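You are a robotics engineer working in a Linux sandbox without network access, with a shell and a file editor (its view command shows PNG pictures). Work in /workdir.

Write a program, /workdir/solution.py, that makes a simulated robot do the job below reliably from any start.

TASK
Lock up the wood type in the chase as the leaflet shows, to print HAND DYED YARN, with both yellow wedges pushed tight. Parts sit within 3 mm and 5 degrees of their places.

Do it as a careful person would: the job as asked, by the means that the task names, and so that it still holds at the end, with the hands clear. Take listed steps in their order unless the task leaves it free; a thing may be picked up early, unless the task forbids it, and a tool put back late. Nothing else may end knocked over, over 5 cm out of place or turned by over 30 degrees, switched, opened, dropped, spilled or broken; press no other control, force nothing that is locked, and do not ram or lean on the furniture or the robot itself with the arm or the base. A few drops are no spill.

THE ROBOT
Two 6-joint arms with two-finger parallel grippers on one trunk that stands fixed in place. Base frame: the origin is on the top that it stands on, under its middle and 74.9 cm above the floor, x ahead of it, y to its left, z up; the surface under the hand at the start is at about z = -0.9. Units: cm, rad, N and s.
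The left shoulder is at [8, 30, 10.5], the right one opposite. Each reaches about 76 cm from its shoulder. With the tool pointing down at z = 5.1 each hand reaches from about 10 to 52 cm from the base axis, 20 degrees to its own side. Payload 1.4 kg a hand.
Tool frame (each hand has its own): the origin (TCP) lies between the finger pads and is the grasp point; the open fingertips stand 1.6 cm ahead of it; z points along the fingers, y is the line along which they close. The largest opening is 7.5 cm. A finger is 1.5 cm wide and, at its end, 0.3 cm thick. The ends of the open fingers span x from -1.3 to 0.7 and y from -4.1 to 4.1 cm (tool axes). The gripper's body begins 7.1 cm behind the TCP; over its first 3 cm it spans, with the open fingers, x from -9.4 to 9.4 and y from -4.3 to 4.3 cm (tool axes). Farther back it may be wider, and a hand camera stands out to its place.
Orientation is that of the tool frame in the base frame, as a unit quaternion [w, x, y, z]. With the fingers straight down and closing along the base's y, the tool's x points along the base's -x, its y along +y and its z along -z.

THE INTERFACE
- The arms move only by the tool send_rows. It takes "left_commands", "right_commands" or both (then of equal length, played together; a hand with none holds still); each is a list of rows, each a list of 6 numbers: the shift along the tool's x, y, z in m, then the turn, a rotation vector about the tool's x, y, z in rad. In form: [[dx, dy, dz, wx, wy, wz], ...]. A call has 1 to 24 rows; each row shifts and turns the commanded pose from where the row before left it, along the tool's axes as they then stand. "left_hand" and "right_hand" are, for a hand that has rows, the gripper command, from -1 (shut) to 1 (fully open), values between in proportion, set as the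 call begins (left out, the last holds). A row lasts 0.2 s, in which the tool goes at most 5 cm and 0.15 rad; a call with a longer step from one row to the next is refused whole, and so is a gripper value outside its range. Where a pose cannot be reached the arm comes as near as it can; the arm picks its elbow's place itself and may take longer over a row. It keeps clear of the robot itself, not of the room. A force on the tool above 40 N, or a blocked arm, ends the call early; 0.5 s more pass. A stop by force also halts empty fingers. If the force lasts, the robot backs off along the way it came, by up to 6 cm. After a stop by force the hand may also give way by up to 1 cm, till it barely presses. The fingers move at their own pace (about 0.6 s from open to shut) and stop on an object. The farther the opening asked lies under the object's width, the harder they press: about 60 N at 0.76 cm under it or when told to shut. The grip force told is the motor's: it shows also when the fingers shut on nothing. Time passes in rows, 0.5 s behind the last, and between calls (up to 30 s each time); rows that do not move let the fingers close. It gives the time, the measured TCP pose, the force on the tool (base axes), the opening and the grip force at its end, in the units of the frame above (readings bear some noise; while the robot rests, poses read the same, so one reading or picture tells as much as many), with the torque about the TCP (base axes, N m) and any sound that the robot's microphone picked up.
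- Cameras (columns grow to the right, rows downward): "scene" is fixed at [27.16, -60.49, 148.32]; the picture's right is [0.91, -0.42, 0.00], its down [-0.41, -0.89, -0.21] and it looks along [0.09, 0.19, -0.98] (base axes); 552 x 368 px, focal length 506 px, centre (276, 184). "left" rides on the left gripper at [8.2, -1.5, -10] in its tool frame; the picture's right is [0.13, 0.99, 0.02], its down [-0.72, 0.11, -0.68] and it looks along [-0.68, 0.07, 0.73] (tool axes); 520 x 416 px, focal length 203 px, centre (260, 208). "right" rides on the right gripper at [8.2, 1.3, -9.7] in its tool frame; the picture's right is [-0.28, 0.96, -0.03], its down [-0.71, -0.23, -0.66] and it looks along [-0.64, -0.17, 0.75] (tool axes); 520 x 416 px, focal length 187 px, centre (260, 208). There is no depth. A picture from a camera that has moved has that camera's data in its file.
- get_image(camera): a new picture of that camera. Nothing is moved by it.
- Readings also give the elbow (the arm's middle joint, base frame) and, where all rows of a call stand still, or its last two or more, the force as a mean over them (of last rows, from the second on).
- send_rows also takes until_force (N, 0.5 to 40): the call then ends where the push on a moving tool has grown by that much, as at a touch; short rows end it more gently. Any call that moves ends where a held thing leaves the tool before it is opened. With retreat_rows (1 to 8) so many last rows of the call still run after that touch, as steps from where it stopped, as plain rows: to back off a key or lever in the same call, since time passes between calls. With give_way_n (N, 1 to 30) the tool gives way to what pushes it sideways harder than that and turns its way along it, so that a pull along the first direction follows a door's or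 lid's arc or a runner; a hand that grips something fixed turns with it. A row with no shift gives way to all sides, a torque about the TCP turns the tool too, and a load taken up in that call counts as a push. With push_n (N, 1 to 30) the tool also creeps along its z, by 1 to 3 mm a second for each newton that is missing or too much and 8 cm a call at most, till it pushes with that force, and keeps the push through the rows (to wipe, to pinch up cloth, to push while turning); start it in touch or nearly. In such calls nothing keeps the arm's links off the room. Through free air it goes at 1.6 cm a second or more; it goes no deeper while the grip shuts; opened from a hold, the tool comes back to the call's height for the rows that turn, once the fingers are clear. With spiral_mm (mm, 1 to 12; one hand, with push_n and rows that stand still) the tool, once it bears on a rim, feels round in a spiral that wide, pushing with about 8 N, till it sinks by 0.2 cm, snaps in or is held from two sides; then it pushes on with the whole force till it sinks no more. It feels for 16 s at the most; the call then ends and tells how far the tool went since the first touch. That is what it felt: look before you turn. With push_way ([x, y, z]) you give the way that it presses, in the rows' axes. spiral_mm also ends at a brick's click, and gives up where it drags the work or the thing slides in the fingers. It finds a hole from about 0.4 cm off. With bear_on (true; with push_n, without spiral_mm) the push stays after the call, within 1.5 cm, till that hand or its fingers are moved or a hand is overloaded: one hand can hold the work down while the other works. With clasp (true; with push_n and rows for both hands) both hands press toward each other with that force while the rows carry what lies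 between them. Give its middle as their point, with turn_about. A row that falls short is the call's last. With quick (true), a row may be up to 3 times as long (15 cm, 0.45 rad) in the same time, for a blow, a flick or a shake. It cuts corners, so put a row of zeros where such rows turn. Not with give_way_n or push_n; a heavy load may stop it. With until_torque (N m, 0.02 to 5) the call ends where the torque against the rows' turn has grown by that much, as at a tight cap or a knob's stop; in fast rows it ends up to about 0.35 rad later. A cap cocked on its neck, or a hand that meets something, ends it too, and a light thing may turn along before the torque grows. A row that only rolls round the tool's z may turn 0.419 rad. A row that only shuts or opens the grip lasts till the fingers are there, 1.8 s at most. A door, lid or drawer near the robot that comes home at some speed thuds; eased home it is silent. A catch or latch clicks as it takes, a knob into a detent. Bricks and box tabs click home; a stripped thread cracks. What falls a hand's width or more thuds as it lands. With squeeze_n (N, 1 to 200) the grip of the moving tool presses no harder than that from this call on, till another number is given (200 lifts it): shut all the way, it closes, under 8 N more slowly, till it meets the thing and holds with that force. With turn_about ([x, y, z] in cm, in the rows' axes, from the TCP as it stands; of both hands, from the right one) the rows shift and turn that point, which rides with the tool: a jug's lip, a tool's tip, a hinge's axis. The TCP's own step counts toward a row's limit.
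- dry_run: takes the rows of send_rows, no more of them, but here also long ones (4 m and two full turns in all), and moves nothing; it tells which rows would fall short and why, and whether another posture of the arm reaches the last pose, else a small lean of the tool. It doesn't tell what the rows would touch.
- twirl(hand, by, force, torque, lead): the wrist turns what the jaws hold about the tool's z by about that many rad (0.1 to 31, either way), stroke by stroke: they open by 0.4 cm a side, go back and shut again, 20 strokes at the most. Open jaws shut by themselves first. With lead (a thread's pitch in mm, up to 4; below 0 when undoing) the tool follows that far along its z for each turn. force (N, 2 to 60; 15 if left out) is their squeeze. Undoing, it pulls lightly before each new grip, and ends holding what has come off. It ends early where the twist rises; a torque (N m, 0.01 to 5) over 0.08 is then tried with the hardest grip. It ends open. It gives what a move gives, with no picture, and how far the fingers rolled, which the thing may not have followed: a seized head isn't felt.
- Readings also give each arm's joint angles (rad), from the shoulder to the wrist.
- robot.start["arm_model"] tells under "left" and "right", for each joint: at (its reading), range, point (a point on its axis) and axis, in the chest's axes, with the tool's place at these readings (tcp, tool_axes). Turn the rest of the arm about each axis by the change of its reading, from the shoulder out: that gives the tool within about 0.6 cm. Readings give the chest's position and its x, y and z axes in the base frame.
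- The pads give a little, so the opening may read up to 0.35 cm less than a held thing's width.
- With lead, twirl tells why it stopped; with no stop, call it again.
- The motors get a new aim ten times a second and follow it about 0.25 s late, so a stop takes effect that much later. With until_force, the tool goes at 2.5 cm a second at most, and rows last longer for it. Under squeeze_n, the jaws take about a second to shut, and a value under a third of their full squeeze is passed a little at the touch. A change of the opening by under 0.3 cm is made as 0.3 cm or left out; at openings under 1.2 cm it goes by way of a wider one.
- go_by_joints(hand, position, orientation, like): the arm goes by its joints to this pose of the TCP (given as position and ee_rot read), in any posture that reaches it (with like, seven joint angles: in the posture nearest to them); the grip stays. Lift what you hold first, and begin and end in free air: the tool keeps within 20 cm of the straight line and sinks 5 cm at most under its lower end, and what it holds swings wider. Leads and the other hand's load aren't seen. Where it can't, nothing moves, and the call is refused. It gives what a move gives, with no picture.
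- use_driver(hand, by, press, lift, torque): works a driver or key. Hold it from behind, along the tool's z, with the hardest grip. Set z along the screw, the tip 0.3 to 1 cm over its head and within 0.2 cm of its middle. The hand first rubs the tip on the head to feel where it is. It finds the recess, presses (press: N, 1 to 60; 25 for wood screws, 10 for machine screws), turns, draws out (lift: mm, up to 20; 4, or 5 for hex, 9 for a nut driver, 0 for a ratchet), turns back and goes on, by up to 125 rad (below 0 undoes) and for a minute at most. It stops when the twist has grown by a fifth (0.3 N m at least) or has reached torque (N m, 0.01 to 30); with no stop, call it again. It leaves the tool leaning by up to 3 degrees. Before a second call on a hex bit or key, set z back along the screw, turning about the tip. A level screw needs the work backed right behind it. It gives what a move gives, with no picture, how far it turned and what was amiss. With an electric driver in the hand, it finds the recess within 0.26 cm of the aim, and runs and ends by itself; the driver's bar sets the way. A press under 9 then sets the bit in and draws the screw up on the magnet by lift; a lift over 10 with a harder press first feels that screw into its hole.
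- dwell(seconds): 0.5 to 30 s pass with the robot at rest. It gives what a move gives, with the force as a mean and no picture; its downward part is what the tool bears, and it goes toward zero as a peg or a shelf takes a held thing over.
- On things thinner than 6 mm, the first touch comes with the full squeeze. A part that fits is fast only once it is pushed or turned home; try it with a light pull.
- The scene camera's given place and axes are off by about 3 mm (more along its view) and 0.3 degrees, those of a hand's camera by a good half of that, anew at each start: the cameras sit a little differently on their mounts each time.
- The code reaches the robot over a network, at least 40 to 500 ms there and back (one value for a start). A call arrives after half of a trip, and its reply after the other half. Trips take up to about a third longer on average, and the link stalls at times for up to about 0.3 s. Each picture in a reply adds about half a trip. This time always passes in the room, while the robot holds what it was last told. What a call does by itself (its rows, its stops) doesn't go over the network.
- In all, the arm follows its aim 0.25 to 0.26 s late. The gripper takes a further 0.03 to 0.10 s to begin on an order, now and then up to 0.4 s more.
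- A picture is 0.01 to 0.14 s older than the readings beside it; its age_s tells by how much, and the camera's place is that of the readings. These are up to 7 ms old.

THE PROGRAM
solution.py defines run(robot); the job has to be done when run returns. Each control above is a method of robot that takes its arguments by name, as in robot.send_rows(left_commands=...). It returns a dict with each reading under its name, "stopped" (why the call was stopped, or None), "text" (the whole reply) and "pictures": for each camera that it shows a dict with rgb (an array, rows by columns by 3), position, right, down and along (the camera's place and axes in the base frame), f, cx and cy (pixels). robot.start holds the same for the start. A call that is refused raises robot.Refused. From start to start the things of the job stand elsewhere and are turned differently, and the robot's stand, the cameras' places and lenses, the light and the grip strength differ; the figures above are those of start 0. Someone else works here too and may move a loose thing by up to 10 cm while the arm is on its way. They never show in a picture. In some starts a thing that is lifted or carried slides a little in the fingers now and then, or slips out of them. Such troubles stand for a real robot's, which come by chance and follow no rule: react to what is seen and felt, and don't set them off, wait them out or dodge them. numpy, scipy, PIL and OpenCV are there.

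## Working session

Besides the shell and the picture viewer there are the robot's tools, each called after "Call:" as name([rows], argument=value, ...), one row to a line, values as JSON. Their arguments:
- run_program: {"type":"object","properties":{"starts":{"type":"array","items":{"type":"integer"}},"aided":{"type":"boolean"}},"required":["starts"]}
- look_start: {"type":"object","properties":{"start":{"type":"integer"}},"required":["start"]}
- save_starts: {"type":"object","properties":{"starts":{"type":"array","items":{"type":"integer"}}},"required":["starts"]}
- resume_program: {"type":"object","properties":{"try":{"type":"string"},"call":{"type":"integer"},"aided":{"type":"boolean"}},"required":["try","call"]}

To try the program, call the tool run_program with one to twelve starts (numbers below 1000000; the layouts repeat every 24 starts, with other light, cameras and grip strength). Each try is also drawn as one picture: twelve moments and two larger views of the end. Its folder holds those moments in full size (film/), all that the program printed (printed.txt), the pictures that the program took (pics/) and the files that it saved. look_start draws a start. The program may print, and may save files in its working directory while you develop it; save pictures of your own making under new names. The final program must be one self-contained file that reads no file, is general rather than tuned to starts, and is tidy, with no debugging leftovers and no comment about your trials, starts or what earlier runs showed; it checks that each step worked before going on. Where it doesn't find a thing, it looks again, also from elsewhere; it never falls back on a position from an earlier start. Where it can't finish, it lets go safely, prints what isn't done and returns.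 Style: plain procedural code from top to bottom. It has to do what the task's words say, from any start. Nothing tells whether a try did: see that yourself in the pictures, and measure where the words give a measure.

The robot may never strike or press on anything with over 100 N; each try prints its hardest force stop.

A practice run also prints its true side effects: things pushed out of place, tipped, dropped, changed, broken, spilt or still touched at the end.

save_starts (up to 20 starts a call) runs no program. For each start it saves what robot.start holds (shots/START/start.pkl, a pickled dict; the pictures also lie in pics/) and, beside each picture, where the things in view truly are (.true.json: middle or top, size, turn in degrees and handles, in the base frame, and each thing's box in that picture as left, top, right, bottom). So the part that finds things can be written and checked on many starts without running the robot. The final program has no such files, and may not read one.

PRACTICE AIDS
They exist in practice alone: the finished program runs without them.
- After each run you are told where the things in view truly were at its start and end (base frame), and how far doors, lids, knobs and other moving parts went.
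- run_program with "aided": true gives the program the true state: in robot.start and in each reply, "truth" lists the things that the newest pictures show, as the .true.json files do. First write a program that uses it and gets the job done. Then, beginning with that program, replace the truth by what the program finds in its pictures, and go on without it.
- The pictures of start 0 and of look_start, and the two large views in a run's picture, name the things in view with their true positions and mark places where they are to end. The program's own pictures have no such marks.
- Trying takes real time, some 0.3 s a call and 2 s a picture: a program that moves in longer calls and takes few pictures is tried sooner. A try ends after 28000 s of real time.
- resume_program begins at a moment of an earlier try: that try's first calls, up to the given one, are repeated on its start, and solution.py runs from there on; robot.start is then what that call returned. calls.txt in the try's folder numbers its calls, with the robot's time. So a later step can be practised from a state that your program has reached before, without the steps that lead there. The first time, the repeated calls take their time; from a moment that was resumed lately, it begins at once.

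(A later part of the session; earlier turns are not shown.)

```bash
cd /workdir && ls && wc -l src/* dev/* && cat src/p1*.py src/p2*.py
```

```text
dev
mont.py
pics
runs
shots
solution.py
src
start0
up.py
v
     109 src/p1_geometry.py
      83 src/p2_parts.py
     140 src/p3_state.py
     119 src/p4_sight.py
     174 src/p5_track.py
     243 src/p6_motion.py
     265 src/p7_survey.py
      40 dev/ba.py
      20 dev/e1.py
      24 dev/e2.py
      23 dev/e3.py
      41 dev/e4.py
      38 dev/err.py
     127 dev/fit0.py
  245500 dev/fits.pkl
      28 dev/h.py
      27 dev/k0.py
      52 dev/leaf.py
      60 dev/lib0.py
      21 dev/t1.py
      14 dev/t2.py
      26 dev/t3.py
      27 dev/t4.py
      31 dev/t5.py
      10 dev/t6.py
      22 dev/u.py
      34 dev/x1.py
      41 dev/x2.py
  247339 total
"""Locks up wood type in a chase, to print HAND DYED YARN.

The hand cameras find the parts. One Kalman filter keeps the parts' places together with the errors of the
arms, so that every picture also calibrates the arm that took it. Each part is set down a little off its place,
pushed home with the fingertips and checked by sight, in the leaflet's order.

Units are cm, rad and N. A frame is a 4 x 4 matrix, a spot is (x, y, yaw).
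"""
from types import SimpleNamespace as Record

import cv2
import numpy as np
from scipy.spatial.distance import cdist
from scipy.spatial.transform import Rotation

job = Record()


class Trouble(Exception):
    """A step has not worked."""


# ---------------------------------------------------------------- geometry

def shift(x, y=0.0, z=0.0):
    x, y, z = np.broadcast_arrays(x, y, z)
    frame = np.zeros(x.shape + (4, 4)) + np.eye(4)
    frame[..., 0, 3], frame[..., 1, 3], frame[..., 2, 3] = x, y, z
    return frame


def spin(axis, angle):
    """Turns about x, y or z (axis 0, 1 or 2)."""
    i, j = (axis + 1) % 3, (axis + 2) % 3
    frame = np.zeros(np.shape(angle) + (4, 4)) + np.eye(4)
    frame[..., i, i] = frame[..., j, j] = np.cos(angle)
    frame[..., j, i] = np.sin(angle)
    frame[..., i, j] = -frame[..., j, i]
    return frame


def scaled(factor):
    frame = np.multiply.outer(factor, np.eye(4))
    frame[..., 3, 3] = 1
    return frame


def nudged(v):
    """The frame given by x, y, yaw, z and two tilts."""
    return shift(v[..., 0], v[..., 1], v[..., 3]) @ spin(2, v[..., 2]) @ spin(0, v[..., 4]) @ spin(1, v[..., 5])


def at_spot(spot):
    spot = np.asarray(spot, float)
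    return shift(spot[..., 0], spot[..., 1]) @ spin(2, spot[..., 2])


def spot_of(frame):
    return np.stack([frame[..., 0, 3], frame[..., 1, 3], np.arctan2(frame[..., 1, 0], frame[..., 0, 0])], -1)


def inverse(frame):
    return np.linalg.inv(frame)


def apply(frame, points):
    return points @ np.swapaxes(frame[..., :3, :3], -1, -2) + frame[..., None, :3, 3]


def wrap(angle, period=2 * np.pi):
    return (angle + period / 2) % period - period / 2


def length(vectors):
    return np.linalg.norm(vectors, axis=-1)


def unit(vectors):
    return vectors / (length(vectors)[..., None] + 1e-9)


def lattice(*axes):
    return np.stack(np.meshgrid(*axes, indexing="ij"), -1).reshape(-1, len(axes)).astype(float)


def spread(reach, step):
    count = int(np.ceil(reach / step))
    return np.arange(-count, count + 1) * step


def rectangle(width, height):
    return np.array([[-1, -1], [1, -1], [1, 1], [-1, 1]]) * [width / 2, height / 2]


def outward(outline):
    """The normals of the sides of an anticlockwise outline."""
    return unit(np.roll(outline, -1, 0) - outline)[:, ::-1] * [1, -1]


def prism(outline, low, high):
    """A convex solid as its planes (a, b, c, d); a x + b y + c z + d is the distance outside."""
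    normals = outward(outline)
    sides = np.c_[normals, np.zeros(len(outline)), -(normals * outline).sum(1)]
    return np.vstack([sides, [0, 0, 1, -high], [0, 0, -1, low]])


def distance_to(planes, points):
    beyond = points @ planes[:, :3].T + planes[:, 3]
    return length(np.maximum(beyond, 0)) + np.minimum(beyond.max(-1), 0)


# ---------------------------------------------------------------- the parts, at nominal size

LETTER_WIDTH = dict(A=3.56, D=3.37, E=2.97, H=3.315, N=3.215, R=2.92, Y=3.77, S=2.95, O=3.55)
LETTER_LENGTH, LETTER_TOP, STICK_TOP, WALL_TOP, FLOOR = 4.19, 2.31, 1.78, 1.7, 0.48
STRIP_WIDTH = 1.256
OUTSIDE, INSIDE = np.array([20.40, 21.98]), np.array([17.2, 18.78])
HALF_TAPER = np.arctan(1 / 12)
LEAFLET_WIDTH, LEAFLET_HEIGHT, LEAFLET_LEAN = 42.0, 29.7, 0.54

# The mirrored glyphs as seen from above: x, y pairs in 0.1 mm, first the outline, then the hole.
GLYPHS = dict(
    A=[[-159, -197, -68, -197, -56, -146, 56, -146, 68, -197, 159, -197, 53, 197, -53, 197],
       [-29, -57, 29, -57, 0, 75]],
    D=[[154, 197, 154, -197, -16, -197, -82, -174, -130, -119, -154, -40, -154, 40, -130, 119, -82, 174, -16, 197],
       [47, 100, 47, -100, -12, -95, -40, -57, -47, 0, -40, 57, -12, 95]],
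    E=[[-134, 197, 134, 197, 134, -197, -134, -197, -134, -103, 35, -103, 35, -44, -104, -44, -104, 48, 35, 48,
        35, 105, -134, 105]],
    H=[[-151, 197, -50, 197, -50, 51, 50, 51, 50, 197, 151, 197, 151, -197, 50, -197, 50, -51, -50, -51, -50, -197,
        -151, -197]],
    N=[[-146, 197, -60, 197, -60, 16, 61, 197, 146, 197, 146, -197, 60, -197, 60, -16, -61, -197, -146, -197]],
    R=[[132, 197, 132, -197, 47, -197, 47, -62, 20, -62, -38, -197, -132, -197, -69, -34, -112, 14, -127, 76,
        -114, 140, -78, 181, -29, 197], [-31, 101, 42, 101, 42, 37, -31, 37]],
    Y=[[-169, 197, -64, 197, 0, 82, 64, 197, 169, 197, 51, -35, 51, -197, -51, -197, -51, -35]],
    S=[[-133, 61, -125, 123, -82, 173, -7, 197, 66, 184, 117, 139, 133, 72, 115, 8, 61, -37, -13, -62, -35, -98,
        28, -117, 47, -62, 127, -59, 118, -133, 73, -179, -5, -197, -79, -173, -123, -116, -127, -35, -89, 23,
        38, 82, 39, 108, -13, 112, -48, 64]],
    O=[[163, 0, 141, 99, 82, 171, 0, 197, -82, 171, -141, 99, -163, 0, -141, -99, -82, -171, 0, -197, 82, -171,
        141, -99], [58, 0, 41, 69, 0, 98, -41, 69, -58, 0, -41, -69, 0, -98, 41, -69]])


def edge_points(outline, step, z_facing, z_away, dark, doubt, hole=False):
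    """Points along an outline that show as an edge. A row holds x, y, the outward normal, the edge's height
    where that side faces the camera and where it faces away (NaN: unseen), whether the inside is darker,
    and how far off it may show."""
    outline = np.array(outline, float).reshape(-1, 2)
    if (cv2.contourArea(outline.astype(np.float32), True) < 0) != hole:
        outline = outline[::-1]
    rows = []
    for a, b, normal in zip(outline, np.roll(outline, -1, 0), outward(outline)):
        count = max(1, round(length(b - a) / step), min(4, round(length(b - a) / 0.4)))
        rows += [[*(a + (b - a) * t), *normal, z_facing, z_away, dark, doubt] for t in (np.arange(count) + 0.7) / (count + 0.4)]
    return np.array(rows)


def block_shape(outline, top, period=2 * np.pi):
    outline = np.array(outline, float)
    step = 0.8 if outline.max() > 4 else 0.4
    edges = np.vstack([edge_points(outline, step, 0, top, 0, 0.1), edge_points(outline, 2 * step, top, np.nan, 0, 0.15)])
    return Record(outline=outline, top=top, period=period, edges=edges, solids=[prism(outline, 0, top)])


def letter_shape(letter):
    shape = block_shape(rectangle(LETTER_WIDTH[letter], LETTER_LENGTH), LETTER_TOP,
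                        np.pi if letter in "HNO" else 2 * np.pi)
    shape.edges = np.vstack([edge_points(np.array(line) / 100, 0.35, 2.15, LETTER_TOP, 1, 0.05, hole=i > 0)
                             for i, line in enumerate(GLYPHS[letter])])
    return shape


def chase_shape():
    shape = block_shape(rectangle(*OUTSIDE), WALL_TOP)
    shape.edges = np.vstack([edge_points(shape.outline, 0.7, np.nan, WALL_TOP, 1, 0.1),
                             edge_points(shape.outline, 0.9, 0.4, np.nan, 1, 0.25),
                             edge_points(rectangle(6.8, 1.26) + [0, 10.17], 0.4, 1.78, 1.78, 1, 0.15, hole=True)])
    wall, middle = (OUTSIDE - INSIDE) / 2, (OUTSIDE + INSIDE) / 4
    shape.solids = [prism(shape.outline, 0, FLOOR)]
    for side in (1, -1):
        shape.solids += [prism(rectangle(wall[0], OUTSIDE[1]) + [side * middle[0], 0], 0, WALL_TOP),
                         prism(rectangle(OUTSIDE[0], wall[1]) + [0, side * middle[1]], 0, WALL_TOP)]
    return shape


SHAPES = {letter: letter_shape(letter) for letter in GLYPHS}
SHAPES["chase"] = chase_shape()
SHAPES["strip"] = block_shape(rectangle(13.41, STRIP_WIDTH), STICK_TOP, np.pi)
SHAPES["dark taper"] = block_shape([[-7.475, -1.553], [7.475, -1.553], [7.475, -0.94], [-7.475, 1.553]], STICK_TOP)
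SHAPES["red taper"] = block_shape([[-6.68, -1.475], [6.68, 0.752], [6.68, 1.475], [-6.68, 1.475]], STICK_TOP)
SHAPES["wedge"] = block_shape([[-2.15, -1.04], [2.15, -0.68], [2.15, 0.68], [-2.15, 1.04]], 2.08)
SHAPES["block on its face"] = block_shape(rectangle(3.3, LETTER_LENGTH), LETTER_TOP, np.pi)
SHAPES["block on its side"] = block_shape(rectangle(2.2, LETTER_LENGTH), 3.3, np.pi)
SHAPES["block on its end"] = block_shape(rectangle(3.3, 2.2), LETTER_LENGTH, np.pi)
```

```bash
cd /workdir && cat src/p3*.py src/p4*.py
```

```text
# ---------------------------------------------------------------- the arms' kinematics

DOWN = spin(1, np.pi)
FLANGE = DOWN @ shift(4.4, 0, 16.63)


def links(arm, q):
    """The frames of upper arm, forearm, wrist and tool at the joint angles q."""
    upper = arm.base @ spin(2, q[..., 0]) @ shift(2) @ spin(1, q[..., 1])
    fore = upper @ shift(0, 0, 26.4) @ spin(1, q[..., 2] - np.pi / 2)
    wrist = fore @ shift(24.5, 0, 6) @ spin(1, q[..., 3] - np.pi / 2) @ shift(0, 0, -7.4)
    return upper, fore, wrist, wrist @ spin(0, q[..., 4]) @ spin(2, q[..., 5]) @ FLANGE


def solve_joints(arm, tool):
    """The joint angles for tool frames; NaN beyond reach."""
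    pivot = inverse(arm.base) @ tool @ inverse(FLANGE)
    yaw = np.arctan2(pivot[..., 1, 3], pivot[..., 0, 3])
    m = spin(2, -yaw) @ pivot
    pitch = np.arctan2(m[..., 0, 2], m[..., 2, 2])
    out, up = m[..., 0, 3] - 2 + 7.4 * np.sin(pitch), m[..., 2, 3] + 7.4 * np.cos(pitch)
    span, a, b = np.hypot(out, up), 26.4, np.hypot(24.5, 6)
    with np.errstate(invalid="ignore"):
        shoulder = np.arctan2(out, up) - np.arccos((a * a + span * span - b * b) / (2 * a * span))
        elbow = np.pi - np.arccos((a * a + b * b - span * span) / (2 * a * b)) + np.arctan2(6, 24.5)
    return np.stack([yaw, shoulder, elbow, pitch - shoulder - elbow + np.pi,
                     -np.arcsin(np.clip(m[..., 1, 2], -1, 1)), np.arctan2(m[..., 1, 0], m[..., 1, 1])], -1)


# ---------------------------------------------------------------- what is known: the filter's state

LEVEL, SIZE = 0, 1
WOBBLE = np.radians([0.12, 0.18, 0.18, 0.3, 0.2, 0.2])


def new_states(values, doubts):
    first = len(job.x)
    job.x = np.append(job.x, values)
    job.cov = np.pad(job.cov, (0, len(values)))
    slot = np.arange(first, len(job.x))
    job.cov[slot, slot] = np.square(doubts)
    return slot


def new_errors(doubts):
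    return new_states(np.zeros(len(doubts)), doubts)


def joint_readings(arm, reply):
    q = reply[arm.name + "_joint angles"]
    return np.array([-arm.side * q[0], q[1], q[3], q[4], arm.side * (q[5] - np.pi / 2), arm.side * q[6]])


def given_frame(picture):
    frame = shift(*picture["position"])
    frame[:3, :3] = np.transpose([picture["right"], picture["down"], picture["along"]])
    return frame


def new_arm(name, side, start):
    arm = Record(name=name, side=side, base=shift(6, 30 * side, 10.48), held=None, bias=np.zeros(6),
                 adrift=False, at_work=False)
    arm.q = arm.aim = joint_readings(arm, start)
    arm.gap = start[name + "_finger_gap"]
    arm.mount = inverse(links(arm, arm.q)[3]) @ given_frame(start["pictures"][name])
    arm.offset = new_errors(np.radians([0.5, 0.6, 0.6, 2.5, 2, 2]))
    arm.sag = new_errors(np.radians([0.1, 0.4, 0.6, 0.5, 0.4, 0.1]))
    arm.wobble = new_errors(WOBBLE)
    arm.stand = new_errors([0.7, 0.7, 0, 0.4, 0.01, 0.01])
    arm.bracket = new_errors([0.22, 0.22, 0.005, 0.25, 0.005, 0.005])
    return arm


def joint_errors(arm, q, x):
    fore = np.sin(q[..., 1] + q[..., 2] - 0.24) - 1
    load = np.stack([q[..., 0], np.sin(q[..., 1]) - 0.5 + fore, fore, np.sin(q[..., 1:4].sum(-1)), q[..., 4],
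                     q[..., 5]], -1)
    return x[..., arm.offset] + x[..., arm.wobble] + x[..., arm.sag] * load


def stand_error(arm, x):
    return arm.base @ nudged(x[..., arm.stand]) @ inverse(arm.base)


def true_links(arm, q, x):
    stand = stand_error(arm, x)
    return [stand @ frame for frame in links(arm, q + joint_errors(arm, q, x))]


def tool_frame(arm, x=None):
    return true_links(arm, arm.q, job.x if x is None else x)[3]


def joints_for(arm, tool):
    """The joint readings at which the tool truly has the given frames."""
    q = solve_joints(arm, inverse(stand_error(arm, job.x)) @ tool)
    return q - joint_errors(arm, q, job.x)


def new_thing(kind, spot, doubt):
    """A thing's states are x, y, yaw, its height over the table and two tilts."""
    thing = Record(kind=kind, shape=SHAPES[kind], holder=None, grip=None, score=0.0, misses=0, seen=-1, place=None)
    thing.slot = new_states([*spot, 0, 0, 0], [doubt, doubt, 0.15, 0, 0, 0])
    job.things.append(thing)
    return thing


def reset_doubt(thing, doubts):
    job.cov[thing.slot] = job.cov[:, thing.slot] = 0
    job.cov[thing.slot, thing.slot] = np.square(doubts)


def loosen(thing, distance, angle):
    job.cov[thing.slot[:3], thing.slot[:3]] += np.square([distance, distance, angle])


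def forget(thing):
    reset_doubt(thing, np.zeros(6))
    job.things = [other for other in job.things if other is not thing]


def thing_frame(thing, x=None):
    x = job.x if x is None else x
    frame = shift(0, 0, x[..., LEVEL]) @ nudged(x[..., thing.slot])
    return frame if thing.holder is None else tool_frame(thing.holder, x) @ thing.grip @ frame


def shape_frame(thing, x=None):
    """Like thing_frame, but from nominal to true size."""
    return thing_frame(thing, x) @ scaled((job.x if x is None else x)[..., SIZE])


def table_frame():
    return shift(0, 0, job.x[LEVEL]) @ scaled(job.x[SIZE])


def solids_of(thing):
    return np.array(thing.shape.solids) @ inverse(shape_frame(thing)) * job.x[SIZE]


# ---------------------------------------------------------------- pictures

GRAIN = 5  # pixels per cm of a picture that is flattened onto a level plane
BRIGHTNESS = np.float32([0.7, 0.3, 0])
CONTRAST = np.float32(2 * np.eye(3) - 2 / 3 + 1 / 9)  # weighs changes of hue above changes of light


def camera_frame(view, x=None):
    """Where a view was taken from: fixed once the filter has learnt from it."""
    x = job.x if x is None else x
    if view.frame is not None:
        return view.frame
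    return tool_frame(view.arm, x) @ view.arm.mount @ nudged(x[..., view.arm.bracket])


def pixels(view, to_camera, points):
    ahead = apply(to_camera, points)
    return view.centre + view.f * ahead[..., :2] / np.maximum(ahead[..., 2:], 0.01)


def sample(image, uv):
    flat = np.clip(uv.reshape(-1, 2), -9, 9999).astype(np.float32)
    rows = np.pad(flat, ((0, -len(flat) % 1024), (0, 0))).reshape(-1, 1024, 2)
    values = cv2.remap(image, rows, None, cv2.INTER_LINEAR).reshape(-1, image.shape[2])
    return values[:len(flat)].reshape(uv.shape[:-1] + (image.shape[2],))


def gripper_mask(view, size):
    """1 where a hand's picture is free of its own gripper."""
    free = np.ones(size, np.uint8)
    tip = [[0.6, 0, 1.6], [-0.6, 0, 1.6], [0.6, 0.3, 1.6], [0.7, 0, -5.3], [0.7, 2.0, -5.3], [-5, 0, -5.6]]
    root = [[-2.6, 0, -1.6], [-9.6, 0, -5.6], [0.7, 0, -5.3], [0.7, 2.0, -5.3], [-2, 2.0, -7.2], [-9.6, 2.0, -7.2]]
    pieces = [lattice([-9.6, -0.5], [-4.6, 4.6], [-6.8, -9]), lattice([-7, -1.4], [-3, 3], [-9, -13])]
    pieces += [(np.array(piece) + [0, view.gap / 2, 0]) * [1, side, 1] for piece in (tip, root) for side in (1, -1)]
    to_camera = inverse(view.arm.mount @ nudged(job.x[view.arm.bracket]))
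    for piece in pieces:
        corners = np.clip(pixels(view, to_camera, piece), -9999, 9999).astype(np.int32)
        cv2.fillConvexPoly(free, cv2.convexHull(corners), 0)
    return cv2.erode(free, np.ones((7, 7)))


def new_view(picture, arm):
    """A picture made ready: the logarithms of its colours and, as a fourth channel, where it shows the room."""
    view = Record(arm=arm, f=picture["f"], rgb=picture["rgb"], centre=np.array([picture["cx"], picture["cy"]]) - 0.5)
    view.frame, view.q, view.gap = (None, arm.q, arm.gap) if arm else (given_frame(picture), None, None)
    colours = np.log(cv2.GaussianBlur(view.rgb.astype(np.float32) / 255, (0, 0), 0.7) + np.float32(0.12))
    free = np.ones(colours.shape[:2]) if arm is None else gripper_mask(view, colours.shape[:2])
    view.image = np.dstack([colours, free]).astype(np.float32)
    return view


def edge_field(image):
    """Two vectors a pixel: the way of rising brightness, and the way of any change of colour as a doubled angle."""
    dx, dy = (cv2.Scharr(image[..., :3], -1, *order, scale=1 / 32) for order in ((1, 0), (0, 1)))
    rise = np.dstack([dx @ BRIGHTNESS, dy @ BRIGHTNESS])
    xx, xy, yy = (np.einsum("ijk,ijk->ij", cv2.transform(a, CONTRAST), b) for a, b in ((dx, dx), (dx, dy), (dy, dy)))
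    steep, strong = (0.5 * (e + cv2.dilate(e, np.ones((3, 3))))[..., None] for e in (length(rise) ** 2, xx + yy))
    return np.dstack([rise / np.sqrt(steep + 0.04 ** 2), np.dstack([xx - yy, 2 * xy]) / (strong + 0.025 ** 2)])


def flatten(view, frame, top, reach):
    """The view as from straight above, on the plane at height top of a frame, and the edges in it."""
    half = np.ceil(np.broadcast_to(reach, 2) * GRAIN).astype(int)
    to_camera = inverse(camera_frame(view)) @ frame
    lens = np.array([[view.f, 0, view.centre[0]], [0, view.f, view.centre[1]], [0, 0, 1]])
    plane = to_camera @ shift(*(-half / GRAIN), top) @ scaled(0.5 / GRAIN)
    image = cv2.pyrDown(cv2.warpPerspective(view.image, lens @ plane[:3, [0, 1, 3]], tuple(4 * half + 1),
                                            flags=cv2.INTER_LINEAR | cv2.WARP_INVERSE_MAP))
    rows, columns = np.ogrid[:image.shape[0], :image.shape[1]]
    ahead = 2 * plane[2, 0] * columns + 2 * plane[2, 1] * rows + plane[2, 3] > 1
    free = cv2.erode(((image[..., 3] > 0.995) & ahead).astype(np.float32), np.ones((3, 3)))
    field = edge_field(image) * free[..., None]
    return Record(image=image, field=field, free=free[..., None], half=half, top=top, frame=frame,
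                  eye=inverse(to_camera)[:3, 3])


def match_scores(flat, shape, spots, shown=True):
    """How well the shape's edges agree with the picture at each spot, from -1 to 1, and the share in view."""
    edges = shape.edges
    turn, origin = np.exp(1j * spots[:, 2:]), spots[:, :1] + 1j * spots[:, 1:2]
    normals, eye = turn * (edges[:, 2] + 1j * edges[:, 3]), complex(*flat.eye[:2])
    rays = origin + turn * (edges[:, 0] + 1j * edges[:, 1]) - eye
    heights = np.where((rays * normals.conj()).real < 0, edges[:, 4], edges[:, 5])
    exists = ~np.isnan(heights)
    onto = eye + rays * (flat.eye[2] - flat.top) / (flat.eye[2] - np.nan_to_num(heights))
    uv = np.stack([onto.real, onto.imag], -1) * GRAIN + flat.half
    field, doubled = sample(flat.field, uv), normals ** 2
    agree = np.where(edges[:, 6] > 0, field[..., 0] * normals.real + field[..., 1] * normals.imag,
                     field[..., 2] * doubled.real + field[..., 3] * doubled.imag)
    weight = exists * shown / exists.sum(1, keepdims=True)
    share = (weight * sample(flat.free, uv)[..., 0]).sum(1)
    return (weight * agree).sum(1) / (0.85 * share + 0.15), share


def best_match(flat, shape, spots, shown=True):
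    """The best of the spots, refined: spot, score and share in view."""
    step = np.array([0.2, 0.2, 0.25 / length(shape.outline).max()])
    for shrink in (1, 0.7, 0.5, 0.3, 0):
        scores, shares = match_scores(flat, shape, spots, shown)
        best = scores.argmax()
        found = spots[best], scores[best], shares[best]
        spots = spots[best] + lattice(*[[-1, 0, 1]] * 3) * step * shrink
    return found


def spots_around(shape, spot, distance, angle):
    return spot + lattice(spread(distance, 0.33), spread(distance, 0.33), spread(angle, 0.45 / length(shape.outline).max()))


def unhidden(view, points, thing=None):
    """Which points are seen past the other things."""
    planes = np.concatenate([job.fixtures] + [solids_of(other) for other in job.things if other is not thing])
    start = planes[..., :3] @ points.T + planes[..., 3:] + 0.05
    rate = planes[..., :3] @ (camera_frame(view)[:3, 3] - points).T + 1e-9
    enter = np.where(rate < 0, -start / rate, 0.004).max(1)
    leave = np.where(rate > 0, -start / rate, 1).min(1)
    return ~(enter < leave).any(0)
```

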